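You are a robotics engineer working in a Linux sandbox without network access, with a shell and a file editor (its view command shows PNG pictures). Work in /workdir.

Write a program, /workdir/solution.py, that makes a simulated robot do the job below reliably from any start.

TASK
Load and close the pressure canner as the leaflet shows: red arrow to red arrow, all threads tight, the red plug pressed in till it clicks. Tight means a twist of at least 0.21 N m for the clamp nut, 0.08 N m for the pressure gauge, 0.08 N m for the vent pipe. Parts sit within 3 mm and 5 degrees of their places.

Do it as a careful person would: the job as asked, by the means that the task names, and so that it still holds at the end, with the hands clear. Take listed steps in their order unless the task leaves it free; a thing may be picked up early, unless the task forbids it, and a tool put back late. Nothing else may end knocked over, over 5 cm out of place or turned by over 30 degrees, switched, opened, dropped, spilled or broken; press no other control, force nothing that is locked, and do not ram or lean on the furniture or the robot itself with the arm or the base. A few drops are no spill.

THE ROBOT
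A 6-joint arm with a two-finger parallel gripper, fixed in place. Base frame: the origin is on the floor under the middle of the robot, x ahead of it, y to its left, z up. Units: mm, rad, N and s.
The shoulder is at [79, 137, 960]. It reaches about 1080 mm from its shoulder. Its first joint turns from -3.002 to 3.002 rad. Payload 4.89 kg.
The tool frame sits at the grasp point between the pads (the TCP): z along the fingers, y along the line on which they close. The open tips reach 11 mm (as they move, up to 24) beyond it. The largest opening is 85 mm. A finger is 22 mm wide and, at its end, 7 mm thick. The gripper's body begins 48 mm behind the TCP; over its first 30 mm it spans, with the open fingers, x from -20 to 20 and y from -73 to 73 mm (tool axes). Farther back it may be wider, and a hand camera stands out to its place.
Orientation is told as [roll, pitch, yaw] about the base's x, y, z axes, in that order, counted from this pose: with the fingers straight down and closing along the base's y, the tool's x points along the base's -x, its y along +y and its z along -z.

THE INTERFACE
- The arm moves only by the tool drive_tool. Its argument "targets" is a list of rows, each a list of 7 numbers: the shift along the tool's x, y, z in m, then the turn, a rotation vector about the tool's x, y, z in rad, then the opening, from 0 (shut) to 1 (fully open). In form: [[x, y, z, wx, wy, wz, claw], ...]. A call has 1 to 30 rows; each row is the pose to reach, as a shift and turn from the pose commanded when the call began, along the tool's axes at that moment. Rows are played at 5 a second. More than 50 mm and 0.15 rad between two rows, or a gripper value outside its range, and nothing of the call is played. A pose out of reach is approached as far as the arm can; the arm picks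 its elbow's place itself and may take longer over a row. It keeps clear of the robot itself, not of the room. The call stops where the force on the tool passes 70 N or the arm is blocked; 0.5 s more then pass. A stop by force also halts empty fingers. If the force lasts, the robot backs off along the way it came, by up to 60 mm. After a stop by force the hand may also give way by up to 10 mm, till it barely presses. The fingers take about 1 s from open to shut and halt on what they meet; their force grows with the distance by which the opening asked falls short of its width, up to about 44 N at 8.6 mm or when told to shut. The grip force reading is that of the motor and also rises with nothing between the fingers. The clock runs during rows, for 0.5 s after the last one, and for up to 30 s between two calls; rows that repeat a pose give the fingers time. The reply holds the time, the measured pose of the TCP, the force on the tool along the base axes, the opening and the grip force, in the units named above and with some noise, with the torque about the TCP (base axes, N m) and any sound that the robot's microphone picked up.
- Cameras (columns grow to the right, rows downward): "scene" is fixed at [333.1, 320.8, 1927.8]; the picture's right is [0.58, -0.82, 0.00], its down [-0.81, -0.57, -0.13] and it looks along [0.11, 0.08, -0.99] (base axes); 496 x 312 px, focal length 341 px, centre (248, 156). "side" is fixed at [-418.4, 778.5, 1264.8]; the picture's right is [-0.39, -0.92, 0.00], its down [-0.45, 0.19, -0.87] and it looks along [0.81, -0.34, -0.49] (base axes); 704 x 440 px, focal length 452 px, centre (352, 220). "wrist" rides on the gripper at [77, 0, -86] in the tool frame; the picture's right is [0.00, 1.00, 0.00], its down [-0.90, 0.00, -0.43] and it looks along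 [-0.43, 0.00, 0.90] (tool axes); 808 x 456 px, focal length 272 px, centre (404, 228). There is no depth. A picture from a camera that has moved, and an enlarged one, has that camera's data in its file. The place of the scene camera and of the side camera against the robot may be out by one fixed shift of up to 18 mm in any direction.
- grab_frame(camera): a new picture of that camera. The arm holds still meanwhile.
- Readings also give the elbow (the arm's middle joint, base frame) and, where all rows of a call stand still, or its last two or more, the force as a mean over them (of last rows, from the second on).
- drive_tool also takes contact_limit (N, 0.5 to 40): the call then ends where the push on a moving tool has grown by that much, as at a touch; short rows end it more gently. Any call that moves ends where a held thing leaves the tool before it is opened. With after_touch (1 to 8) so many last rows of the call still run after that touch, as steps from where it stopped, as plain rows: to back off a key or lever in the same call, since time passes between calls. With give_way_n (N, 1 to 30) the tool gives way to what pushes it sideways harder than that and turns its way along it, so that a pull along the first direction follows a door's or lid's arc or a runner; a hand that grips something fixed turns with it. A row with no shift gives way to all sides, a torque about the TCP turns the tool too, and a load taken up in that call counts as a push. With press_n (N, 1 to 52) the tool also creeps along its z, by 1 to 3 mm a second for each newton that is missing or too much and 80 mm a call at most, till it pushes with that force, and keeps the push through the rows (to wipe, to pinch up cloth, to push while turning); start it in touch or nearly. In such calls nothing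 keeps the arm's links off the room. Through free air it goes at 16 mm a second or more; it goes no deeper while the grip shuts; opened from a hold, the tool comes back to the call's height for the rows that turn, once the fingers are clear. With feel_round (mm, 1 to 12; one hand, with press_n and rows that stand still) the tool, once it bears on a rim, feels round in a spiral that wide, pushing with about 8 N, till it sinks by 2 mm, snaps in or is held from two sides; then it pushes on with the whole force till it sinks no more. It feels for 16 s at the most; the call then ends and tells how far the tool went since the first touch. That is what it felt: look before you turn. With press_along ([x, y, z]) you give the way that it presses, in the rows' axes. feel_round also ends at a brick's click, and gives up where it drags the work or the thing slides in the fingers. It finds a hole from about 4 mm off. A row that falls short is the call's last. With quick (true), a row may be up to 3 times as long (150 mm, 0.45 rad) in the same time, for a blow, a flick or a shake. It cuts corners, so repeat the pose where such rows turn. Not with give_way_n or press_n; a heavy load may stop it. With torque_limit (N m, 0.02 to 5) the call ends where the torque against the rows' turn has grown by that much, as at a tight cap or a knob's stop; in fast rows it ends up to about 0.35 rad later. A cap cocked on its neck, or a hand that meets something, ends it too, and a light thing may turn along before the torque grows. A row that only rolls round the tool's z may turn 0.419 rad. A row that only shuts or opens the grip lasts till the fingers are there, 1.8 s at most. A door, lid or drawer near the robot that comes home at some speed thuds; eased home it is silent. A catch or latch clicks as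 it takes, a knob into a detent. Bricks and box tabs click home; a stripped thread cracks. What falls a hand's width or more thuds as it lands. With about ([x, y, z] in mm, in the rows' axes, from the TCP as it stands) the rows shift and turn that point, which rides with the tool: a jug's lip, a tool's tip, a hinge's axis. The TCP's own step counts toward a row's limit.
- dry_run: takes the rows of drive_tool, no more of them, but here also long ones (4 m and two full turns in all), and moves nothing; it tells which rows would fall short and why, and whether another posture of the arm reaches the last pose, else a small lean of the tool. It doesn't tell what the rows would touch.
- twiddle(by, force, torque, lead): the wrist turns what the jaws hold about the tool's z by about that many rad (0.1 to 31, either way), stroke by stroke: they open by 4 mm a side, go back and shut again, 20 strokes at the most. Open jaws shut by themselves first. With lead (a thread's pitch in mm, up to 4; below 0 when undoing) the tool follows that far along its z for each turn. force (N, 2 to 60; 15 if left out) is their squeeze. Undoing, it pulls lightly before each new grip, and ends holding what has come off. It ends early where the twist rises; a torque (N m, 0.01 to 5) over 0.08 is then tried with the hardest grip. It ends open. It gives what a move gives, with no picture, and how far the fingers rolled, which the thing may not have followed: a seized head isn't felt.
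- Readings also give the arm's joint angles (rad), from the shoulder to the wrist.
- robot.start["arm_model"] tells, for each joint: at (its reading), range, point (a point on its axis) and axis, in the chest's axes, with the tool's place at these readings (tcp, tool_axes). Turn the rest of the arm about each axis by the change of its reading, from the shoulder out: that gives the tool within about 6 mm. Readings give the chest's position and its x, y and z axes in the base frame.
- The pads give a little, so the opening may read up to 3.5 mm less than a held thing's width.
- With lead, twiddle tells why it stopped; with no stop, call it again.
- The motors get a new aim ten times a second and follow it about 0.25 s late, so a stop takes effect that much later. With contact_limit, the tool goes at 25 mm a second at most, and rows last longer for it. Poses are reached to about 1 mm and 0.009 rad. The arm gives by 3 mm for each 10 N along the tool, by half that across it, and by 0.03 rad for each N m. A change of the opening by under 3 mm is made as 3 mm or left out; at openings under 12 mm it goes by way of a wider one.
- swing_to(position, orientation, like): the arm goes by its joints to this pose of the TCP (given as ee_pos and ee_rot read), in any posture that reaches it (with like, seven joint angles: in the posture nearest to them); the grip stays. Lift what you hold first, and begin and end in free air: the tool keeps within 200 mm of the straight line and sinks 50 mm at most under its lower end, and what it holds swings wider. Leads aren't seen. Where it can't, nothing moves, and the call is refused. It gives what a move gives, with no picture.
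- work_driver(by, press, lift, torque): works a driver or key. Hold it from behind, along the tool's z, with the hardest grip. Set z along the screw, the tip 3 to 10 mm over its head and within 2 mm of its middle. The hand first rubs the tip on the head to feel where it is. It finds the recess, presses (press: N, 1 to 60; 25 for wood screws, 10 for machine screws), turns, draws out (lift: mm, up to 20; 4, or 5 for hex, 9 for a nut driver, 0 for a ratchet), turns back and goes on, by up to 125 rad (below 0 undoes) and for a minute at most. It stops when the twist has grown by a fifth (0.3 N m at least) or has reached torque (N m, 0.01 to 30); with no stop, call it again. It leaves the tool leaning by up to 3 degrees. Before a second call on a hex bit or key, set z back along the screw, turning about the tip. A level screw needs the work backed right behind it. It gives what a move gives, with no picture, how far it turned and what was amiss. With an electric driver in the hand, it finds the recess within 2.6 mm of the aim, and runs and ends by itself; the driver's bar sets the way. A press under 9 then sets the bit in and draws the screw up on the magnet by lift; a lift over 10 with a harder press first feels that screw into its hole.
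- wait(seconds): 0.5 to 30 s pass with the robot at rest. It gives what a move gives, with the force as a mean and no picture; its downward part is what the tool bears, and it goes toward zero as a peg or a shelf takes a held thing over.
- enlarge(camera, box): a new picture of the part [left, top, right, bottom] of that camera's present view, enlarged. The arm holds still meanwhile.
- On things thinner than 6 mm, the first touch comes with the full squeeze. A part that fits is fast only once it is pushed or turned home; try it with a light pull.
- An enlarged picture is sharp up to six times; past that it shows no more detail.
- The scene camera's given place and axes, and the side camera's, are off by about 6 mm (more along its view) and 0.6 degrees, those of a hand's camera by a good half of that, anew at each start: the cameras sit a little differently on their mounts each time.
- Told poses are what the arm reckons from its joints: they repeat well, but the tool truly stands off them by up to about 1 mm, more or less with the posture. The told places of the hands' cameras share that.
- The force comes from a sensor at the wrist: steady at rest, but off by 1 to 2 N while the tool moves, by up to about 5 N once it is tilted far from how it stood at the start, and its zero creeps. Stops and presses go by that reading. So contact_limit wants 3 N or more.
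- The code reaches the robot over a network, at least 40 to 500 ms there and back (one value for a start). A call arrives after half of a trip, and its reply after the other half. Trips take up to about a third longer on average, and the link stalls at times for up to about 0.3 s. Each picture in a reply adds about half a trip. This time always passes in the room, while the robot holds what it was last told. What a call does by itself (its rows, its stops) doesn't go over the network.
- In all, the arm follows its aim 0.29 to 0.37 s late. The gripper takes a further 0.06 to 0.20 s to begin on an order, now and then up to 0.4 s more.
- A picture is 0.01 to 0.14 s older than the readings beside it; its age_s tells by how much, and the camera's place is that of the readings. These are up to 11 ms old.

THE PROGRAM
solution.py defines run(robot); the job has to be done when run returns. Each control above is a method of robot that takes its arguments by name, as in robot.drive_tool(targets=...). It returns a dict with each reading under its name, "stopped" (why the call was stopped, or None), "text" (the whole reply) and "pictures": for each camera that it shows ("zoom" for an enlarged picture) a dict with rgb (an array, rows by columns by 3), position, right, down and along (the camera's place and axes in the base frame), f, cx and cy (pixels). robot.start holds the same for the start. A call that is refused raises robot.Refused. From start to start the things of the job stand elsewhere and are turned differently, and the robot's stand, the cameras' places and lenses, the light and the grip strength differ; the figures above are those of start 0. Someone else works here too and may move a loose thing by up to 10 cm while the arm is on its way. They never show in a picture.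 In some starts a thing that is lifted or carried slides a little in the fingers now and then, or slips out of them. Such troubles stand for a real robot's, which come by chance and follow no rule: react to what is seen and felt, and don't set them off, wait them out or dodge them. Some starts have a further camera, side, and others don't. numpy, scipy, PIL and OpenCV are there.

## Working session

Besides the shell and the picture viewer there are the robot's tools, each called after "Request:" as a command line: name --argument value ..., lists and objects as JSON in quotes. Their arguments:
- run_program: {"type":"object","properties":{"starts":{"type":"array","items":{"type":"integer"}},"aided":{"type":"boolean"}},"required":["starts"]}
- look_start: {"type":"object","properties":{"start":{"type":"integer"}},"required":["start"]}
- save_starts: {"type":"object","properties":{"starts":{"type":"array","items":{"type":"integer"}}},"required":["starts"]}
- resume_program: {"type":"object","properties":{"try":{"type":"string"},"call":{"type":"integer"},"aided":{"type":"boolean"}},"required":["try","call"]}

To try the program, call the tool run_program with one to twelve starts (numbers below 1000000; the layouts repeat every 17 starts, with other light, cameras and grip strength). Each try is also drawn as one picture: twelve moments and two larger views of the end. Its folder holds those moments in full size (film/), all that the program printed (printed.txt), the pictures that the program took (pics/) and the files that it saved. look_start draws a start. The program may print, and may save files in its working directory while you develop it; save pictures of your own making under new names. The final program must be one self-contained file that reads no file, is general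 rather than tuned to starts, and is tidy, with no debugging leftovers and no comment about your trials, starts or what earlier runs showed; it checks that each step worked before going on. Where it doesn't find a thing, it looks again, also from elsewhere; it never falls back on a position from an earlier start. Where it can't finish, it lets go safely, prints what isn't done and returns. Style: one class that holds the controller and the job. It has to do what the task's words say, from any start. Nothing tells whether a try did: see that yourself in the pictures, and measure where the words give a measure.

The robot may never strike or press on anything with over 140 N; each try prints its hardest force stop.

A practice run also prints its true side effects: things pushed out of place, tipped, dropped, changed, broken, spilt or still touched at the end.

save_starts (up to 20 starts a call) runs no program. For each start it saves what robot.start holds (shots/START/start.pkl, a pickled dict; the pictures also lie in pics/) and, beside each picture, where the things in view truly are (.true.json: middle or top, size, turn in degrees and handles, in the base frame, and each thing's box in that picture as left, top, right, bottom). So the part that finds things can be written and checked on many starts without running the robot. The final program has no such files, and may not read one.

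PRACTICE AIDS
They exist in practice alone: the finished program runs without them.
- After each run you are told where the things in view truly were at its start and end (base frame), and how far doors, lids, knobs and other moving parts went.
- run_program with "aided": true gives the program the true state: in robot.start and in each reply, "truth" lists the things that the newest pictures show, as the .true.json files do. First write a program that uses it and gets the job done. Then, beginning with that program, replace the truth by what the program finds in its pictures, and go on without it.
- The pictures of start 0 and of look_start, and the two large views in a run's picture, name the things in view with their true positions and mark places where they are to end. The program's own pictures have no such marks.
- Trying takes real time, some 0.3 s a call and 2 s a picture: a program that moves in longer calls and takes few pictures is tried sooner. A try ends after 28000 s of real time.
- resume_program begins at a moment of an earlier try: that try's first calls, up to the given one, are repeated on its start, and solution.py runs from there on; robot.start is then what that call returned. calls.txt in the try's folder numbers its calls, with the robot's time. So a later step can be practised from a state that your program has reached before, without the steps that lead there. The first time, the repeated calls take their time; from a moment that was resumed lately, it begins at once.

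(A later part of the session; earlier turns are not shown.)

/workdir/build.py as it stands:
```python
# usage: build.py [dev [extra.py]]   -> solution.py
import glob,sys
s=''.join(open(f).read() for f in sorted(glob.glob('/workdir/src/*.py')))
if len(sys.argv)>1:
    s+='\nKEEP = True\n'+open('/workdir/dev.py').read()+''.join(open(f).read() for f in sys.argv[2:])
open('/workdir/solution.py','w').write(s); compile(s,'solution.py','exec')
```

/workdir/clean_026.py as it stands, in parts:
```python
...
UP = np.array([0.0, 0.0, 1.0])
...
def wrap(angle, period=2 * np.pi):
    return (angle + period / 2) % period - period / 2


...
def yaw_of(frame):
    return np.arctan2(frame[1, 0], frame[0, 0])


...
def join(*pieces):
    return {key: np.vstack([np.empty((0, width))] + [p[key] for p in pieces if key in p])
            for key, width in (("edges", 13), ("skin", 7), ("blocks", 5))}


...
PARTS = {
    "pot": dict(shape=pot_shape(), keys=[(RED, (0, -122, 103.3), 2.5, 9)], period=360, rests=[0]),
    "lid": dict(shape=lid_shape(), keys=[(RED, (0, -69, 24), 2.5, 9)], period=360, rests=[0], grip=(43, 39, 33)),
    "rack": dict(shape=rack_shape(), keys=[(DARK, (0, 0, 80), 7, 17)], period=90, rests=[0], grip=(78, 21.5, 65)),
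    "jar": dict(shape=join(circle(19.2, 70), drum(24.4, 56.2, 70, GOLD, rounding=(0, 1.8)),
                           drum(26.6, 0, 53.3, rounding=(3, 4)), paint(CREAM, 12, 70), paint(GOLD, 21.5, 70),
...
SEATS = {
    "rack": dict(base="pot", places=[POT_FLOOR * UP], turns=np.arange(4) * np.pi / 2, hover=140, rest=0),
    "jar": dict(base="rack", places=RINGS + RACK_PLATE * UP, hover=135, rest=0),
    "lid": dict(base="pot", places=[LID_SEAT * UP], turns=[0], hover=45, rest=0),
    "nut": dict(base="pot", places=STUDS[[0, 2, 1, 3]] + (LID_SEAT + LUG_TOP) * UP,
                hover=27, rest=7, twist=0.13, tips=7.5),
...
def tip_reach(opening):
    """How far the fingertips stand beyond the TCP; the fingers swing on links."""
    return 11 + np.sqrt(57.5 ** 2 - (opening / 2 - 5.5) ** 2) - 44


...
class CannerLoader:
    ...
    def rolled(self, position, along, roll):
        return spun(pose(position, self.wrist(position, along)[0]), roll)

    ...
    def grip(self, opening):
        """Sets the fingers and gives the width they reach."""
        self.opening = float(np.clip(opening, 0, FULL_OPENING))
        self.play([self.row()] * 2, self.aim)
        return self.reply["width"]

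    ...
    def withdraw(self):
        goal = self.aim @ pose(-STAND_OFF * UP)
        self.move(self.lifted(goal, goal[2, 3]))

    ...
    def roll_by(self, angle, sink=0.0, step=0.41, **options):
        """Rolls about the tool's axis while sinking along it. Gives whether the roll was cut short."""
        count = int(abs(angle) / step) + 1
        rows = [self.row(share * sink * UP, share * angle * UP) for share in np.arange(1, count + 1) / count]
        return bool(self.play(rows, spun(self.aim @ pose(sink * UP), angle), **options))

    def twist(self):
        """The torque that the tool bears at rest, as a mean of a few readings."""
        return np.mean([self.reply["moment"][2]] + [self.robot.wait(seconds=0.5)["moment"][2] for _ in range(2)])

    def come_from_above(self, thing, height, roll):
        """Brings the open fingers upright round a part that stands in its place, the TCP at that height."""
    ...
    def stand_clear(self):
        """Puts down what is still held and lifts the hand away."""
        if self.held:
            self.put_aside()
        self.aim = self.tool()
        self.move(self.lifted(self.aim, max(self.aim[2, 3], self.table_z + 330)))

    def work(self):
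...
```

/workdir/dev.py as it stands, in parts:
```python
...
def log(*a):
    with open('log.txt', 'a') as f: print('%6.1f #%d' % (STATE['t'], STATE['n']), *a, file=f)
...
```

View /workdir/v/j2016.png

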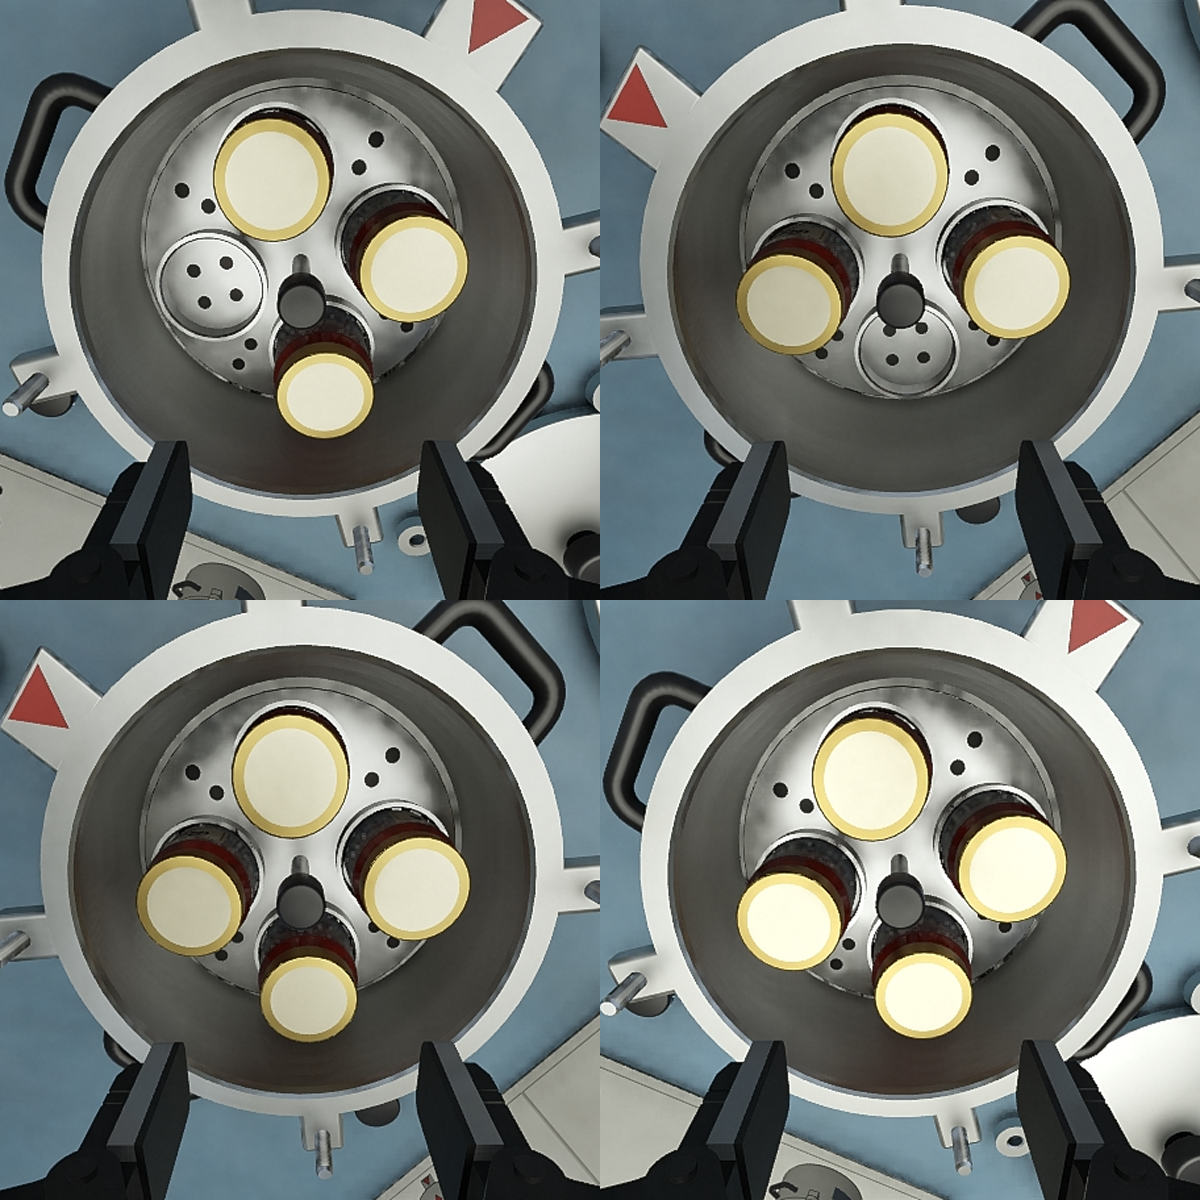

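```bash
cd /workdir && cat > x_undo.py <<'E'

def special(L):
    L.work()
    threaded = [t for t in L.things if t['kind'] in ('nut', 'gauge') and t['state'] == 'fitted']
    def probe(thing, step, count, level):
        kind = thing['kind']; spec = SEATS[kind]
        width, period = PARTS[kind]['grip'][1], np.radians(PARTS[kind]['period'])
        seat = L.seat(kind, thing['number'])
        square = yaw_of(L.rolled(seat[:3, 3], -UP, 0)) - yaw_of(thing['frame']) - np.pi / 2
        L.opening = width + 14
        L.come_from_above(thing, seat[2, 3] + thing['lift'] + spec['tips'] + tip_reach(width), wrap(square, period))
        zero = L.twist(); out = ['w%.1f' % L.grip(0)]; n = 0
        for n in range(1, count + 1):
            L.roll_by(-step); m = zero - L.reply['moment'][2]; out.append('%d' % round(100 * m))
            if m > level: break
        out.append('rest %d w%.1f' % (round(100 * (zero - L.twist())), L.reply['width']))
        log('UNDO', kind, thing['number'], ' '.join(out))
        L.grip(width + 10); L.withdraw()
    for thing in threaded: probe(thing, 0.02, 14, 0.26 if thing['kind'] == 'nut' else 0.12)
    for thing in threaded: probe(thing, 0.03, 12, 0.8)
    L.stand_clear()
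E
python build.py dev x_undo.py
```

```text
(no output)
```

Request:
run_program --starts '[3001,3004,3007,3010,3013]' --aided true

```text
start 3001: the program ran to its end; ended at 1926 s after 876 calls; force stops 0; side effects: canner weight is still touched; picture: runs/028_start3001/film.png
truly, at the start (base frame, mm): canner pot middle [554.0, 610.0, 800.0], turned -128.0 degrees; jar rack middle [807.0, 468.0, 779.0], turned -60.0 degrees; small relish jar middle [565.0, 332.0, 770.0], turned -144.0 degrees; small relish jar middle [653.0, 364.0, 770.0], turned 140.0 degrees; small relish jar middle [781.0, 187.0, 770.0], turned 169.0 degrees; small relish jar middle [955.0, 268.0, 770.0], turned -164.0 degrees; canner lid middle [306.0, 861.0, 761.0], turned -122.0 degrees; regulator weight middle [418.0, 477.0, 748.0], turned 55.0 degrees; clamp nut middle [521.0, 812.0, 743.0], turned -140.0 degrees; clamp nut middle [160.0, 728.0, 743.0], turned -27.0 degrees; clamp nut middle [75.0, 792.0, 743.0], turned 75.0 degrees; clamp nut middle [235.0, 662.0, 743.0], turned -115.0 degrees; pressure gauge middle [1012.0, 387.0, 756.0], turned 0.0 degrees; vent pipe middle [608.0, 240.0, 745.0], turned 23.0 degrees; safety plug middle [704.0, 259.0, 746.0], turned -118.0 degrees
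truly, at the end (base frame, mm): canner pot middle [553.0, 611.0, 800.0], turned -128.0 degrees; jar rack middle [563.0, 604.0, 785.0], turned -39.0 degrees; small relish jar middle [615.0, 610.0, 781.0], turned -142.0 degrees; small relish jar middle [557.0, 656.0, 781.0], turned -146.0 degrees; small relish jar middle [512.0, 598.0, 781.0], turned -177.0 degrees; small relish jar middle [568.0, 552.0, 781.0], turned 120.0 degrees; canner lid middle [562.0, 604.0, 859.0], turned -128.0 degrees; regulator weight middle [503.0, 580.0, 897.0], turned 54.0 degrees; clamp nut middle [444.0, 590.0, 858.0], turned -156.0 degrees; clamp nut middle [548.0, 722.0, 858.0], turned -86.0 degrees; clamp nut middle [680.0, 617.0, 858.0], turned -5.0 degrees; clamp nut middle [576.0, 485.0, 858.0], turned -171.0 degrees; pressure gauge middle [612.0, 564.0, 879.0], turned -10.0 degrees; vent pipe middle [502.0, 579.0, 880.0], turned -135.0 degrees; safety plug middle [570.0, 667.0, 868.0], turned -89.0 degrees; leaflet middle [709.0, 874.0, 868.0], turned -55.0 degrees
#828 The canner is loaded and closed.
^^
  File "solution.py", line 1896, in special
    for thing in threaded: probe(thing, 0.02, 14, 0.26 if thing['kind'] == 'nut' else 0.12)
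                           ~~~~~^^^^^^^^^^^^^^^^^^^^^^^^^^^^^^^^^^^^^^^^^^^^^^^^^^^^^^^^^^^
  File "solution.py", line 1888, in probe
    L.come_from_above(thing, seat[2, 3] + thing['lift'] + spec['tips'] + tip_reach(width), wrap(square, period))
    ~~~~~~~~~~~~~~~~~^^^^^^^^^^^^^^^^^^^^^^^^^^^^^^^^^^^^^^^^^^^^^^^^^^^^^^^^^^^^^^^^^^^^^^^^^^^^^^^^^^^^^^^^^^^
  File "solution.py", line 1579, in come_from_above
    raise RuntimeError(f"the fingers met something on the way to the {thing['kind']}")
RuntimeError: the fingers met something on the way to the nut

start 3004: the program ran to its end; ended at 2079 s after 1019 calls; force stops 0; side effects: none; picture: runs/028_start3004/film.png
truly, at the start (base frame, mm): canner pot middle [540.0, 465.0, 800.0], turned -47.0 degrees; jar rack middle [712.0, 271.0, 779.0], turned -45.0 degrees; small relish jar middle [511.0, 254.0, 770.0], turned -46.0 degrees; small relish jar middle [870.0, 67.0, 770.0], turned 7.0 degrees; small relish jar middle [616.0, 96.0, 770.0], turned -158.0 degrees; small relish jar middle [708.0, -49.0, 770.0], turned 119.0 degrees; canner lid middle [257.0, 820.0, 761.0], turned -98.0 degrees; regulator weight middle [234.0, 437.0, 748.0], turned 10.0 degrees; clamp nut middle [187.0, 492.0, 743.0], turned -156.0 degrees; clamp nut middle [283.0, 479.0, 743.0], turned 113.0 degrees; clamp nut middle [416.0, 216.0, 743.0], turned 174.0 degrees; clamp nut middle [402.0, 614.0, 743.0], turned 12.0 degrees; pressure gauge middle [901.0, 184.0, 756.0], turned 133.0 degrees; vent pipe middle [766.0, 401.0, 745.0], turned 66.0 degrees; safety plug middle [781.0, -7.0, 746.0], turned -71.0 degrees
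truly, at the end (base frame, mm): canner pot middle [539.0, 464.0, 800.0], turned -48.0 degrees; jar rack middle [548.0, 473.0, 785.0], turned -48.0 degrees; small relish jar middle [551.0, 525.0, 781.0], turned 19.0 degrees; small relish jar middle [600.0, 471.0, 781.0], turned 10.0 degrees; small relish jar middle [496.0, 475.0, 781.0], turned -153.0 degrees; small relish jar middle [546.0, 420.0, 781.0], turned 49.0 degrees; canner lid middle [548.0, 473.0, 859.0], turned -48.0 degrees; regulator weight middle [562.0, 410.0, 897.0], turned -15.0 degrees; clamp nut middle [429.0, 478.0, 858.0], turned 172.0 degrees; clamp nut middle [553.0, 591.0, 858.0], turned 98.0 degrees; clamp nut middle [667.0, 467.0, 858.0], turned 150.0 degrees; clamp nut middle [542.0, 353.0, 858.0], turned 48.0 degrees; pressure gauge middle [595.0, 516.0, 879.0], turned -176.0 degrees; vent pipe middle [562.0, 410.0, 880.0], turned -145.0 degrees; safety plug middle [487.0, 492.0, 868.0], turned -21.0 degrees; leaflet middle [777.0, 594.0, 868.0], turned -47.0 degrees
#124 Trying again: the jar has been moved.
#838 The canner is loaded and closed.

start 3007: the program ran to its end; ended at 1997 s after 993 calls; force stops 0; side effects: none; picture: runs/028_start3007/film.png
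truly, at the start (base frame, mm): canner pot middle [526.0, 526.0, 800.0], turned -45.0 degrees; jar rack middle [747.0, 377.0, 779.0], turned -45.0 degrees; small relish jar middle [697.0, 223.0, 770.0], turned -140.0 degrees; small relish jar middle [580.0, 309.0, 770.0], turned -88.0 degrees; small relish jar middle [868.0, 149.0, 770.0], turned -143.0 degrees; small relish jar middle [730.0, 103.0, 770.0], turned 142.0 degrees; canner lid middle [345.0, 791.0, 761.0], turned -98.0 degrees; regulator weight middle [423.0, 387.0, 748.0], turned -43.0 degrees; clamp nut middle [267.0, 573.0, 743.0], turned 44.0 degrees; clamp nut middle [201.0, 679.0, 743.0], turned 127.0 degrees; clamp nut middle [325.0, 475.0, 743.0], turned -42.0 degrees; clamp nut middle [568.0, 707.0, 743.0], turned 90.0 degrees; pressure gauge middle [842.0, 482.0, 756.0], turned -139.0 degrees; vent pipe middle [963.0, 287.0, 745.0], turned -92.0 degrees; safety plug middle [595.0, 201.0, 746.0], turned 104.0 degrees
truly, at the end (base frame, mm): canner pot middle [524.0, 525.0, 800.0], turned -45.0 degrees; jar rack middle [531.0, 533.0, 785.0], turned -45.0 degrees; small relish jar middle [480.0, 534.0, 781.0], turned -148.0 degrees; small relish jar middle [532.0, 585.0, 781.0], turned -20.0 degrees; small relish jar middle [583.0, 533.0, 781.0], turned -136.0 degrees; small relish jar middle [531.0, 482.0, 781.0], turned 65.0 degrees; canner lid middle [532.0, 533.0, 859.0], turned -45.0 degrees; regulator weight middle [549.0, 472.0, 897.0], turned -46.0 degrees; clamp nut middle [413.0, 533.0, 858.0], turned 35.0 degrees; clamp nut middle [533.0, 652.0, 858.0], turned 105.0 degrees; clamp nut middle [651.0, 532.0, 858.0], turned -60.0 degrees; clamp nut middle [532.0, 414.0, 858.0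], turned -102.0 degrees; pressure gauge middle [577.0, 578.0, 879.0], turned -111.0 degrees; vent pipe middle [548.0, 471.0, 880.0], turned -9.0 degrees; safety plug middle [470.0, 550.0, 868.0], turned 141.0 degrees; leaflet middle [790.0, 768.0, 868.0], turned -36.0 degrees
#134 Trying again: the jar has been moved.
#813 The canner is loaded and closed.

start 3010: the program ran to its end; ended at 2254 s after 996 calls; force stops 0; side effects: none; picture: runs/028_start3010/film.png
truly, at the start (base frame, mm): canner pot middle [510.0, 592.0, 800.0], turned -35.0 degrees; jar rack middle [712.0, 412.0, 779.0], turned -45.0 degrees; small relish jar middle [496.0, 316.0, 770.0], turned 26.0 degrees; small relish jar middle [824.0, 124.0, 770.0], turned -67.0 degrees; small relish jar middle [625.0, 225.0, 770.0], turned -102.0 degrees; small relish jar middle [702.0, 150.0, 770.0], turned -12.0 degrees; canner lid middle [290.0, 774.0, 761.0], turned -48.0 degrees; regulator weight middle [568.0, 279.0, 748.0], turned -115.0 degrees; clamp nut middle [92.0, 723.0, 743.0], turned 3.0 degrees; clamp nut middle [255.0, 595.0, 743.0], turned -108.0 degrees; clamp nut middle [105.0, 813.0, 743.0], turned -13.0 degrees; clamp nut middle [393.0, 419.0, 743.0], turned 151.0 degrees; pressure gauge middle [910.0, 324.0, 756.0], turned -10.0 degrees; vent pipe middle [749.0, 210.0, 745.0], turned 43.0 degrees; safety plug middle [789.0, 506.0, 746.0], turned 78.0 degrees
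truly, at the end (base frame, mm): canner pot middle [511.0, 593.0, 800.0], turned -35.0 degrees; jar rack middle [518.0, 602.0, 785.0], turned -35.0 degrees; small relish jar middle [509.0, 653.0, 781.0], turned 104.0 degrees; small relish jar middle [570.0, 611.0, 781.0], turned -47.0 degrees; small relish jar middle [467.0, 593.0, 781.0], turned -99.0 degrees; small relish jar middle [526.0, 551.0, 781.0], turned -85.0 degrees; canner lid middle [518.0, 603.0, 859.0], turned -35.0 degrees; regulator weight middle [546.0, 545.0, 897.0], turned -98.0 degrees; clamp nut middle [498.0, 720.0, 858.0], turned -3.0 degrees; clamp nut middle [401.0, 582.0, 858.0], turned -149.0 degrees; clamp nut middle [538.0, 485.0, 858.0], turned -95.0 degrees; clamp nut middle [635.0, 623.0, 858.0], turned 132.0 degrees; pressure gauge middle [555.0, 655.0, 879.0], turned 69.0 degrees; vent pipe middle [545.0, 545.0, 880.0], turned -132.0 degrees; safety plug middle [455.0, 609.0, 868.0], turned 94.0 degrees; leaflet middle [734.0, 789.0, 868.0], turned -37.0 degrees
#343 Trying again: the nut has been moved.
#813 The canner is loaded and closed.

start 3013: the program ran to its end; ended at 1820 s after 843 calls; force stops 0; side effects: canner weight is still touched; picture: runs/028_start3013/film.png
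truly, at the start (base frame, mm): canner pot middle [444.0, 633.0, 800.0], turned -128.0 degrees; jar rack middle [647.0, 458.0, 779.0], turned -45.0 degrees; small relish jar middle [399.0, 318.0, 770.0], turned -26.0 degrees; small relish jar middle [487.0, 363.0, 770.0], turned 19.0 degrees; small relish jar middle [658.0, 101.0, 770.0], turned 155.0 degrees; small relish jar middle [842.0, 224.0, 770.0], turned 0.0 degrees; canner lid middle [146.0, 875.0, 761.0], turned 42.0 degrees; regulator weight middle [377.0, 430.0, 748.0], turned -103.0 degrees; clamp nut middle [241.0, 716.0, 743.0], turned 131.0 degrees; clamp nut middle [276.0, 471.0, 743.0], turned 40.0 degrees; clamp nut middle [-61.0, 798.0, 743.0], turned -20.0 degrees; clamp nut middle [265.0, 772.0, 743.0], turned -120.0 degrees; pressure gauge middle [578.0, 233.0, 756.0], turned 1.0 degrees; vent pipe middle [505.0, 183.0, 745.0], turned 145.0 degrees; safety plug middle [565.0, 134.0, 746.0], turned 126.0 degrees
truly, at the end (base frame, mm): canner pot middle [444.0, 631.0, 800.0], turned -129.0 degrees; jar rack middle [453.0, 623.0, 785.0], turned -39.0 degrees; small relish jar middle [447.0, 675.0, 781.0], turned 17.0 degrees; small relish jar middle [402.0, 617.0, 781.0], turned 3.0 degrees; small relish jar middle [458.0, 571.0, 781.0], turned -117.0 degrees; small relish jar middle [505.0, 628.0, 781.0], turned 14.0 degrees; canner lid middle [452.0, 624.0, 859.0], turned -128.0 degrees; regulator weight middle [393.0, 601.0, 897.0], turned -102.0 degrees; clamp nut middle [466.0, 506.0, 858.0], turned 77.0 degrees; clamp nut middle [335.0, 611.0, 858.0], turned 22.0 degrees; clamp nut middle [571.0, 638.0, 858.0], turned -104.0 degrees; clamp nut middle [439.0, 742.0, 858.0], turned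 -158.0 degrees; pressure gauge middle [502.0, 584.0, 879.0], turned 41.0 degrees; vent pipe middle [393.0, 600.0, 880.0], turned 119.0 degrees; safety plug middle [462.0, 687.0, 868.0], turned 170.0 degrees; leaflet middle [601.0, 860.0, 868.0], turned -44.0 degrees
#65 Trying again: the jar has been moved.
#799 The canner is loaded and closed.
^^
  File "solution.py", line 1896, in special
    for thing in threaded: probe(thing, 0.02, 14, 0.26 if thing['kind'] == 'nut' else 0.12)
                           ~~~~~^^^^^^^^^^^^^^^^^^^^^^^^^^^^^^^^^^^^^^^^^^^^^^^^^^^^^^^^^^^
  File "solution.py", line 1888, in probe
    L.come_from_above(thing, seat[2, 3] + thing['lift'] + spec['tips'] + tip_reach(width), wrap(square, period))
    ~~~~~~~~~~~~~~~~~^^^^^^^^^^^^^^^^^^^^^^^^^^^^^^^^^^^^^^^^^^^^^^^^^^^^^^^^^^^^^^^^^^^^^^^^^^^^^^^^^^^^^^^^^^^
  File "solution.py", line 1579, in come_from_above
    raise RuntimeError(f"the fingers met something on the way to the {thing['kind']}")
RuntimeError: the fingers met something on the way to the nut
```

```bash
cd /workdir && python build.py && cmp solution.py clean_026.py && echo restored; for r in runs/028_start*; do echo $r; grep UNDO $r/log.txt | cut -d' ' -f3- | cut -c1-150; done; for r in runs/028_start*; do awk '/==== install/{k=$5 $6} /feel_round/{print FILENAME, k; print "   " p2; print "   " p1; print "   " $0; getline; print "   " $0} {p2=p1; p1=$0}' $r/log.txt; done | sed 's/stopped in row \([0-9]*\).*/STOP\1/' | cut -c1-200
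```

```text
restored
runs/028_start3001
UNDO nut 0 w30.8 9 24 24 37 rest 20 w30.1
UNDO nut 1 w30.8 5 11 17 31 rest 18 w30.4
UNDO nut 2 w30.8 -1 -6 15 27 rest 13 w30.4
runs/028_start3004
UNDO nut 0 w30.8 9 16 30 rest 15 w30.5
UNDO nut 1 w30.8 6 16 32 rest 10 w30.5
UNDO nut 2 w30.8 1 23 34 rest 11 w30.5
UNDO nut 3 w30.5 20 35 rest 12 w30.5
UNDO gauge 0 w44.3 14 rest 14 w44.3
UNDO nut 0 w30.8 9 26 39 42 49 38 41 40 39 25 33 27 rest 16 w30.5
UNDO nut 1 w30.8 11 26 43 39 42 32 31 32 30 25 22 11 rest 9 w30.5
UNDO nut 2 w30.8 14 27 42 51 44 45 34 34 45 32 39 28 rest 21 w30.5
UNDO nut 3 w30.8 25 43 50 45 47 24 35 37 24 15 25 25 rest 13 w30.5
UNDO gauge 0 w44.3 13 14 13 13 11 11 12 9 8 8 5 5 rest 4 w44.3
runs/028_start3007
UNDO nut 0 w30.7 7 21 32 rest 14 w30.4
UNDO nut 1 w30.7 13 26 32 rest 11 w30.4
UNDO nut 2 w30.4 12 26 35 rest 19 w30.4
UNDO nut 3 w30.7 1 10 24 33 rest 15 w30.4
UNDO gauge 0 w45.0 15 rest 15 w45.0
UNDO nut 0 w30.7 12 26 36 39 31 27 35 33 29 27 14 22 rest 10 w30.4
UNDO nut 1 w30.7 14 30 38 37 34 25 31 26 20 24 24 22 rest 14 w30.4
UNDO nut 2 w30.7 17 26 42 46 34 44 40 40 25 29 28 25 rest 16 w30.4
UNDO nut 3 w30.7 0 21 34 42 43 51 51 48 31 38 39 28 rest 25 w30.4
UNDO gauge 0 w45.0 15 15 15 14 11 11 10 10 7 8 7 6 rest 6 w45.0
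runs/028_start3010
UNDO nut 0 w30.9 19 22 29 rest 11 w30.4
UNDO nut 1 w30.9 14 25 31 rest 8 w30.4
UNDO nut 2 w30.9 2 18 30 rest 9 w30.4
UNDO nut 3 w31.3 17 14 4 8 -4 23 34 rest 16 w30.4
UNDO gauge 0 w44.7 16 rest 15 w44.7
UNDO nut 0 w30.9 5 32 44 33 24 36 36 27 15 24 20 18 rest 7 w30.4
UNDO nut 1 w30.9 10 26 37 39 29 34 32 30 15 23 17 7 rest 0 w30.4
UNDO nut 2 w30.9 8 27 39 48 45 47 43 38 30 41 39 33 rest 23 w30.9
UNDO nut 3 w31.3 16 13 8 9 31 36 40 44 32 36 32 37 rest 24 w30.4
UNDO gauge 0 w44.7 14 15 14 14 14 12 12 10 9 10 7 7 rest 7 w44.7
runs/028_start3013
UNDO nut 0 w30.8 13 25 31 rest 13 w30.4
UNDO nut 1 w30.8 11 20 29 rest 15 w30.4
UNDO nut 2 w30.8 0 22 32 rest 12 w30.4
```

Request:
run_program --starts '[3996,4007,4008,4009,4010,4002]'

```text
start 3996: the program ran to its end; ended at 2704 s after 990 calls; force stops 0; side effects: none; picture: runs/029_start3996/film.png
truly, at the start (base frame, mm): canner pot middle [510.0, 592.0, 800.0], turned -35.0 degrees; jar rack middle [712.0, 412.0, 779.0], turned -45.0 degrees; small relish jar middle [496.0, 316.0, 770.0], turned 26.0 degrees; small relish jar middle [824.0, 124.0, 770.0], turned -67.0 degrees; small relish jar middle [625.0, 225.0, 770.0], turned -102.0 degrees; small relish jar middle [702.0, 150.0, 770.0], turned -12.0 degrees; canner lid middle [290.0, 774.0, 761.0], turned -48.0 degrees; regulator weight middle [568.0, 279.0, 748.0], turned -115.0 degrees; clamp nut middle [92.0, 723.0, 743.0], turned 3.0 degrees; clamp nut middle [255.0, 595.0, 743.0], turned -108.0 degrees; clamp nut middle [105.0, 813.0, 743.0], turned -13.0 degrees; clamp nut middle [393.0, 419.0, 743.0], turned 151.0 degrees; pressure gauge middle [910.0, 324.0, 756.0], turned -10.0 degrees; vent pipe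 middle [749.0, 210.0, 745.0], turned 43.0 degrees; safety plug middle [789.0, 506.0, 746.0], turned 78.0 degrees
truly, at the end (base frame, mm): canner pot middle [510.0, 592.0, 800.0], turned -35.0 degrees; jar rack middle [517.0, 602.0, 785.0], turned -35.0 degrees; small relish jar middle [467.0, 593.0, 781.0], turned 26.0 degrees; small relish jar middle [527.0, 551.0, 781.0], turned -140.0 degrees; small relish jar middle [509.0, 654.0, 781.0], turned -25.0 degrees; small relish jar middle [679.0, 218.0, 762.0], turned 18.0 degrees; canner lid middle [290.0, 774.0, 761.0], turned -48.0 degrees; regulator weight middle [568.0, 279.0, 748.0], turned -115.0 degrees; clamp nut middle [92.0, 723.0, 743.0], turned 3.0 degrees; clamp nut middle [255.0, 595.0, 743.0], turned -108.0 degrees; clamp nut middle [105.0, 813.0, 743.0], turned -13.0 degrees; clamp nut middle [393.0, 419.0, 743.0], turned 151.0 degrees; pressure gauge middle [910.0, 324.0, 756.0], turned -10.0 degrees; vent pipe middle [749.0, 210.0, 745.0], turned 43.0 degrees; safety plug middle [789.0, 506.0, 746.0], turned 78.0 degrees; fittings holder middle [820.0, 306.0, 745.0], turned -53.0 degrees
Trying again: the jar slipped out of the fingers.
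Trying again: the jar is not to be found.
Trying again: the jar is not to be found.
Trying again: the jar is not to be found.
Trying again: the jar is not to be found.
Trying again: the jar is not to be found.
Trying again: the jar is not to be found.
Trying again: the jar is not to be found.
Trying again: the jar is not to be found.
Trying again: the jar is not to be found.
Trying again: the jar is not to be found.
Stopped: a step went wrong ten times. Not done: jar, lid, nut, pipe, gauge, plug, weight.

start 4007: the program ran to its end; ended at 1694 s after 886 calls; force stops 0; side effects: none; picture: runs/029_start4007/film.png
truly, at the start (base frame, mm): canner pot middle [540.0, 465.0, 800.0], turned -47.0 degrees; jar rack middle [712.0, 271.0, 779.0], turned -45.0 degrees; small relish jar middle [511.0, 254.0, 770.0], turned -46.0 degrees; small relish jar middle [870.0, 67.0, 770.0], turned 7.0 degrees; small relish jar middle [616.0, 96.0, 770.0], turned -158.0 degrees; small relish jar middle [708.0, -49.0, 770.0], turned 119.0 degrees; canner lid middle [257.0, 820.0, 761.0], turned -98.0 degrees; regulator weight middle [234.0, 437.0, 748.0], turned 10.0 degrees; clamp nut middle [187.0, 492.0, 743.0], turned -156.0 degrees; clamp nut middle [283.0, 479.0, 743.0], turned 113.0 degrees; clamp nut middle [416.0, 216.0, 743.0], turned 174.0 degrees; clamp nut middle [402.0, 614.0, 743.0], turned 12.0 degrees; pressure gauge middle [901.0, 184.0, 756.0], turned 133.0 degrees; vent pipe middle [766.0, 401.0, 745.0], turned 66.0 degrees; safety plug middle [781.0, -7.0, 746.0], turned -71.0 degrees
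truly, at the end (base frame, mm): canner pot middle [540.0, 465.0, 800.0], turned -48.0 degrees; jar rack middle [549.0, 472.0, 785.0], turned -48.0 degrees; small relish jar middle [552.0, 523.0, 781.0], turned 18.0 degrees; small relish jar middle [602.0, 469.0, 781.0], turned 11.0 degrees; small relish jar middle [497.0, 475.0, 781.0], turned -154.0 degrees; small relish jar middle [547.0, 421.0, 781.0], turned 48.0 degrees; canner lid middle [548.0, 473.0, 859.0], turned -48.0 degrees; regulator weight middle [562.0, 411.0, 897.0], turned 55.0 degrees; clamp nut middle [430.0, 478.0, 858.0], turned 159.0 degrees; clamp nut middle [555.0, 592.0, 858.0], turned 86.0 degrees; clamp nut middle [668.0, 467.0, 858.0], turned 136.0 degrees; clamp nut middle [543.0, 354.0, 858.0], turned 24.0 degrees; pressure gauge middle [595.0, 516.0, 879.0], turned 147.0 degrees; vent pipe middle [562.0, 410.0, 880.0], turned -159.0 degrees; safety plug middle [487.0, 492.0, 868.0], turned -20.0 degrees; leaflet middle [777.0, 594.0, 868.0], turned -47.0 degrees
Trying again: the jar has been moved.
Trying again: the lid slipped out of the fingers.
Trying again: the weight slipped out of the fingers.
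The canner is loaded and closed.

start 4008: the program ran to its end; ended at 1734 s after 785 calls; force stops 0; side effects: none; picture: runs/029_start4008/film.png
truly, at the start (base frame, mm): canner pot middle [543.0, 582.0, 800.0], turned -139.0 degrees; jar rack middle [759.0, 453.0, 779.0], turned -140.0 degrees; small relish jar middle [526.0, 316.0, 770.0], turned -107.0 degrees; small relish jar middle [667.0, 321.0, 770.0], turned -52.0 degrees; small relish jar middle [796.0, 108.0, 770.0], turned 14.0 degrees; small relish jar middle [619.0, 236.0, 770.0], turned -72.0 degrees; canner lid middle [353.0, 759.0, 761.0], turned -51.0 degrees; regulator weight middle [398.0, 396.0, 748.0], turned -105.0 degrees; clamp nut middle [232.0, 639.0, 743.0], turned 97.0 degrees; clamp nut middle [175.0, 599.0, 743.0], turned -70.0 degrees; clamp nut middle [313.0, 526.0, 743.0], turned 158.0 degrees; clamp nut middle [191.0, 837.0, 743.0], turned 8.0 degrees; pressure gauge middle [971.0, 298.0, 756.0], turned -157.0 degrees; vent pipe middle [640.0, 117.0, 745.0], turned -158.0 degrees; safety plug middle [834.0, 196.0, 746.0], turned 76.0 degrees
truly, at the end (base frame, mm): canner pot middle [543.0, 583.0, 800.0], turned -140.0 degrees; jar rack middle [551.0, 574.0, 785.0], turned -140.0 degrees; small relish jar middle [556.0, 625.0, 781.0], turned -45.0 degrees; small relish jar middle [548.0, 522.0, 781.0], turned -154.0 degrees; small relish jar middle [604.0, 569.0, 781.0], turned 17.0 degrees; small relish jar middle [501.0, 578.0, 781.0], turned -84.0 degrees; canner lid middle [551.0, 575.0, 859.0], turned -140.0 degrees; regulator weight middle [489.0, 564.0, 897.0], turned -88.0 degrees; clamp nut middle [670.0, 564.0, 858.0],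 turned 31.0 degrees; clamp nut middle [561.0, 692.0, 858.0], turned -132.0 degrees; clamp nut middle [541.0, 455.0, 858.0], turned 113.0 degrees; clamp nut middle [432.0, 584.0, 858.0], turned -60.0 degrees; pressure gauge middle [592.0, 526.0, 879.0], turned -174.0 degrees; vent pipe middle [488.0, 563.0, 880.0], turned 108.0 degrees; safety plug middle [573.0, 635.0, 868.0], turned 167.0 degrees; leaflet middle [797.0, 728.0, 868.0], turned -48.0 degrees
Trying again: the nut has been moved.
The canner is loaded and closed.

start 4009: the program ran to its end; ended at 1881 s after 781 calls; force stops 0; side effects: none; picture: runs/029_start4009/film.png
truly, at the start (base frame, mm): canner pot middle [513.0, 503.0, 800.0], turned -49.0 degrees; jar rack middle [760.0, 362.0, 779.0], turned 136.0 degrees; small relish jar middle [701.0, 36.0, 770.0], turned 38.0 degrees; small relish jar middle [597.0, 265.0, 770.0], turned -87.0 degrees; small relish jar middle [656.0, 178.0, 770.0], turned -76.0 degrees; small relish jar middle [743.0, 111.0, 770.0], turned -143.0 degrees; canner lid middle [357.0, 757.0, 761.0], turned 137.0 degrees; regulator weight middle [279.0, 492.0, 748.0], turned 32.0 degrees; clamp nut middle [137.0, 642.0, 743.0], turned 85.0 degrees; clamp nut middle [38.0, 698.0, 743.0], turned -139.0 degrees; clamp nut middle [223.0, 560.0, 743.0], turned 93.0 degrees; clamp nut middle [267.0, 631.0, 743.0], turned -154.0 degrees; pressure gauge middle [912.0, 164.0, 756.0], turned 176.0 degrees; vent pipe middle [902.0, 233.0, 750.0], turned -25.0 degrees; safety plug middle [576.0, 194.0, 746.0], turned 127.0 degrees
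truly, at the end (base frame, mm): canner pot middle [512.0, 504.0, 800.0], turned -49.0 degrees; jar rack middle [521.0, 512.0, 785.0], turned 131.0 degrees; small relish jar middle [517.0, 460.0, 781.0], turned 131.0 degrees; small relish jar middle [525.0, 565.0, 781.0], turned -24.0 degrees; small relish jar middle [469.0, 516.0, 781.0], turned -88.0 degrees; small relish jar middle [574.0, 508.0, 781.0], turned -140.0 degrees; canner lid middle [521.0, 511.0, 859.0], turned -49.0 degrees; regulator weight middle [534.0, 448.0, 897.0], turned 21.0 degrees; clamp nut middle [402.0, 519.0, 858.0], turned 12.0 degrees; clamp nut middle [513.0, 393.0, 858.0], turned 142.0 degrees; clamp nut middle [639.0, 504.0, 858.0], turned 42.0 degrees; clamp nut middle [528.0, 630.0, 858.0], turned 151.0 degrees; pressure gauge middle [569.0, 553.0, 879.0], turned -155.0 degrees; vent pipe middle [534.0, 448.0, 880.0], turned 20.0 degrees; safety plug middle [460.0, 531.0, 868.0], turned 176.0 degrees
The canner is loaded and closed.

start 4010: the program ran to its end; ended at 1651 s after 813 calls; force stops 0; side effects: none; picture: runs/029_start4010/film.png
truly, at the start (base frame, mm): canner pot middle [526.0, 526.0, 800.0], turned -45.0 degrees; jar rack middle [747.0, 377.0, 779.0], turned -45.0 degrees; small relish jar middle [697.0, 223.0, 770.0], turned -140.0 degrees; small relish jar middle [580.0, 309.0, 770.0], turned -88.0 degrees; small relish jar middle [868.0, 149.0, 770.0], turned -143.0 degrees; small relish jar middle [730.0, 103.0, 770.0], turned 142.0 degrees; canner lid middle [345.0, 791.0, 761.0], turned -98.0 degrees; regulator weight middle [423.0, 387.0, 748.0], turned -43.0 degrees; clamp nut middle [267.0, 573.0, 743.0], turned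 44.0 degrees; clamp nut middle [201.0, 679.0, 743.0], turned 127.0 degrees; clamp nut middle [325.0, 475.0, 743.0], turned -42.0 degrees; clamp nut middle [568.0, 707.0, 743.0], turned 90.0 degrees; pressure gauge middle [842.0, 482.0, 756.0], turned -139.0 degrees; vent pipe middle [963.0, 287.0, 745.0], turned -92.0 degrees; safety plug middle [595.0, 201.0, 746.0], turned 104.0 degrees
truly, at the end (base frame, mm): canner pot middle [525.0, 526.0, 800.0], turned -45.0 degrees; jar rack middle [532.0, 534.0, 785.0], turned -45.0 degrees; small relish jar middle [480.0, 534.0, 781.0], turned -146.0 degrees; small relish jar middle [533.0, 586.0, 781.0], turned -20.0 degrees; small relish jar middle [585.0, 534.0, 781.0], turned -136.0 degrees; small relish jar middle [532.0, 482.0, 781.0], turned 59.0 degrees; canner lid middle [534.0, 534.0, 859.0], turned -45.0 degrees; regulator weight middle [551.0, 472.0, 897.0], turned -48.0 degrees; clamp nut middle [414.0, 534.0, 858.0], turned 17.0 degrees; clamp nut middle [533.0, 653.0, 858.0], turned 81.0 degrees; clamp nut middle [652.0, 534.0, 858.0], turned -79.0 degrees; clamp nut middle [533.0, 415.0, 858.0], turned -114.0 degrees; pressure gauge middle [579.0, 579.0, 879.0], turned -127.0 degrees; vent pipe middle [551.0, 472.0, 880.0], turned -7.0 degrees; safety plug middle [472.0, 550.0, 868.0], turned 142.0 degrees; leaflet middle [790.0, 768.0, 868.0], turned -36.0 degrees
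The canner is loaded and closed.

start 4002: the program ran to its end; ended at 1667 s after 825 calls; force stops 0; side effects: none; picture: runs/029_start4002/film.png
truly, at the start (base frame, mm): canner pot middle [622.0, 565.0, 800.0], turned -48.0 degrees; jar rack middle [821.0, 380.0, 779.0], turned 121.0 degrees; small relish jar middle [578.0, 356.0, 770.0], turned 42.0 degrees; small relish jar middle [598.0, 266.0, 770.0], turned 33.0 degrees; small relish jar middle [705.0, 226.0, 770.0], turned 123.0 degrees; small relish jar middle [913.0, 94.0, 770.0], turned -135.0 degrees; canner lid middle [378.0, 714.0, 761.0], turned -46.0 degrees; regulator weight middle [516.0, 320.0, 748.0], turned -176.0 degrees; clamp nut middle [275.0, 860.0, 743.0], turned -114.0 degrees; clamp nut middle [154.0, 791.0, 743.0], turned -176.0 degrees; clamp nut middle [206.0, 663.0, 743.0], turned -120.0 degrees; clamp nut middle [502.0, 424.0, 743.0], turned -118.0 degrees; pressure gauge middle [978.0, 207.0, 756.0], turned 75.0 degrees; vent pipe middle [1020.0, 263.0, 745.0], turned 81.0 degrees; safety plug middle [643.0, 310.0, 746.0], turned 138.0 degrees
truly, at the end (base frame, mm): canner pot middle [621.0, 565.0, 800.0], turned -48.0 degrees; jar rack middle [629.0, 572.0, 785.0], turned 132.0 degrees; small relish jar middle [682.0, 570.0, 781.0], turned 31.0 degrees; small relish jar middle [632.0, 624.0, 781.0], turned 97.0 degrees; small relish jar middle [577.0, 575.0, 781.0], turned 112.0 degrees; small relish jar middle [627.0, 521.0, 781.0], turned -56.0 degrees; canner lid middle [629.0, 573.0, 859.0], turned -48.0 degrees; regulator weight middle [643.0, 510.0, 897.0], turned -157.0 degrees; clamp nut middle [623.0, 454.0, 858.0], turned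 178.0 degrees; clamp nut middle [636.0, 691.0, 858.0], turned 79.0 degrees; clamp nut middle [511.0, 579.0, 858.0], turned -165.0 degrees; clamp nut middle [749.0, 566.0, 858.0], turned -137.0 degrees; pressure gauge middle [677.0, 616.0, 879.0], turned 110.0 degrees; vent pipe middle [642.0, 510.0, 880.0], turned -146.0 degrees; safety plug middle [568.0, 593.0, 868.0], turned 157.0 degrees; leaflet middle [877.0, 696.0, 868.0], turned -37.0 degrees
Trying again: the nut has been moved.
The canner is loaded and closed.
```

```bash
cd /workdir; ls runs/029_start3996/pics | grep png | sed -n 14,75p | tr '\n' ' '; cat runs/029_start3996/pics/$(ls runs/029_start3996/pics | grep json | sed -n 30p); cat load.py; python - <<'E'
import cv2,numpy as np,glob
fs=sorted(glob.glob('runs/029_start3996/pics/*.png'))
fs=[f for f in fs if 'scene' not in f and 'side' not in f]
sel=fs[26:56]
ims=[]
for f in sel:
    i=cv2.resize(cv2.imread(f),(320,181),interpolation=cv2.INTER_AREA); cv2.putText(i,f.split('/')[-1][:5],(3,14),0,0.5,(0,255,255),1); ims.append(i)
cv2.imwrite('v/m3996.png',np.vstack([np.hstack(ims[k:k+5]) for k in range(0,30,5)]))
E
```

```text
039_zoom.png 043_zoom.png 047_zoom.png 050_zoom.png 053_wrist.png 061_wrist.png 065_wrist.png 072_wrist.png 076_zoom.png 078_zoom.png 083_wrist.png 091_wrist.png 093_wrist.png 1001_wrist.png 1003_wrist.png 1006_zoom.png 1008_zoom.png 1011_zoom.png 1014_zoom.png 1017_zoom.png 101_wrist.png 1020_zoom.png 1024_zoom.png 1026_zoom.png 1029_wrist.png 1031_wrist.png 1034_wrist.png 1036_wrist.png 1038_wrist.png 1040_wrist.png 1043_zoom.png 1045_zoom.png 1048_zoom.png 104_zoom.png 1051_zoom.png 1054_zoom.png 1057_zoom.png 107_zoom.png 111_zoom.png 114_zoom.png 117_wrist.png 128_wrist.png 131_wrist.png 135_zoom.png 138_zoom.png 142_wrist.png 148_wrist.png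 152_wrist.png 159_wrist.png 162_zoom.png 164_zoom.png 168_zoom.png 170_zoom.png 173_wrist.png 181_wrist.png 184_wrist.png 191_wrist.png 194_zoom.png 197_zoom.png 200_zoom.png 202_zoom.png 206_zoom.png {"position": [645.2, 134.9, 1009.4], "right": [-0.7012, 0.7129, 0.004], "down": [0.644, 0.6309, 0.4327], "along": [0.3059, 0.306, -0.9015], "f": 821.1, "cx": 408.5, "cy": 350.3, "age_s": 0.112}import numpy as np, cv2, pickle, glob, time, os
np.set_printoptions(precision=2,suppress=True,linewidth=170)
exec(compile(''.join(open(f).read() for f in sorted(glob.glob('/workdir/src/*.py'))),'all','exec'))
def draw(v,shape,fr,im=None,col=(255,0,255)):
    im=v['rgb'][:,:,::-1].copy() if im is None else im; X,T=outline(shape,fr,v)[:2]
    for u in project(v,X)[0]: cv2.circle(im,(int(u[0]*16),int(u[1]*16)),14,col,-1,cv2.LINE_AA,4)
    return im
NAMES=dict(pot='canner pot',lid='canner lid',rack='jar rack',jar='small relish jar',holder='fittings holder',gauge='pressure gauge',pipe='vent pipe',nut='clamp nut',weight='regulator weight',plug='safety plug')
MID=dict(pot=(0,-11.5,65),lid=(0,0,26),rack=(0,0,44),jar=(0,0,35),holder=(0,0,10),gauge=(0,0,21),pipe=(0,0,22),nut=(0,0,8.5),weight=(0,0,13),plug=(0,0,10.5))
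class Fake:
    Refused=ValueError
    def __init__(s,n): s.start=pickle.load(open(f'/workdir/shots/{n%17}/start.pkl','rb'))
def wview(f):
    p=pickle.load(open(f,'rb')); v=dict(p,blurred={})
    v['free']=free_pixels(v,[apply(p['tool'],c) for c in finger_pieces(p['width'])])
    v['classes']=colour_classes(p['rgb'],table_colour_of(p['rgb'],p['tc'])); v['ground']=v['classes'][TABLE]; v['region']=table_region(v['classes']); return v
def loader(f,n=0):
    L=CannerLoader(Fake(n)); L.__dict__.update(pickle.load(open(f,'rb'))); return L
```

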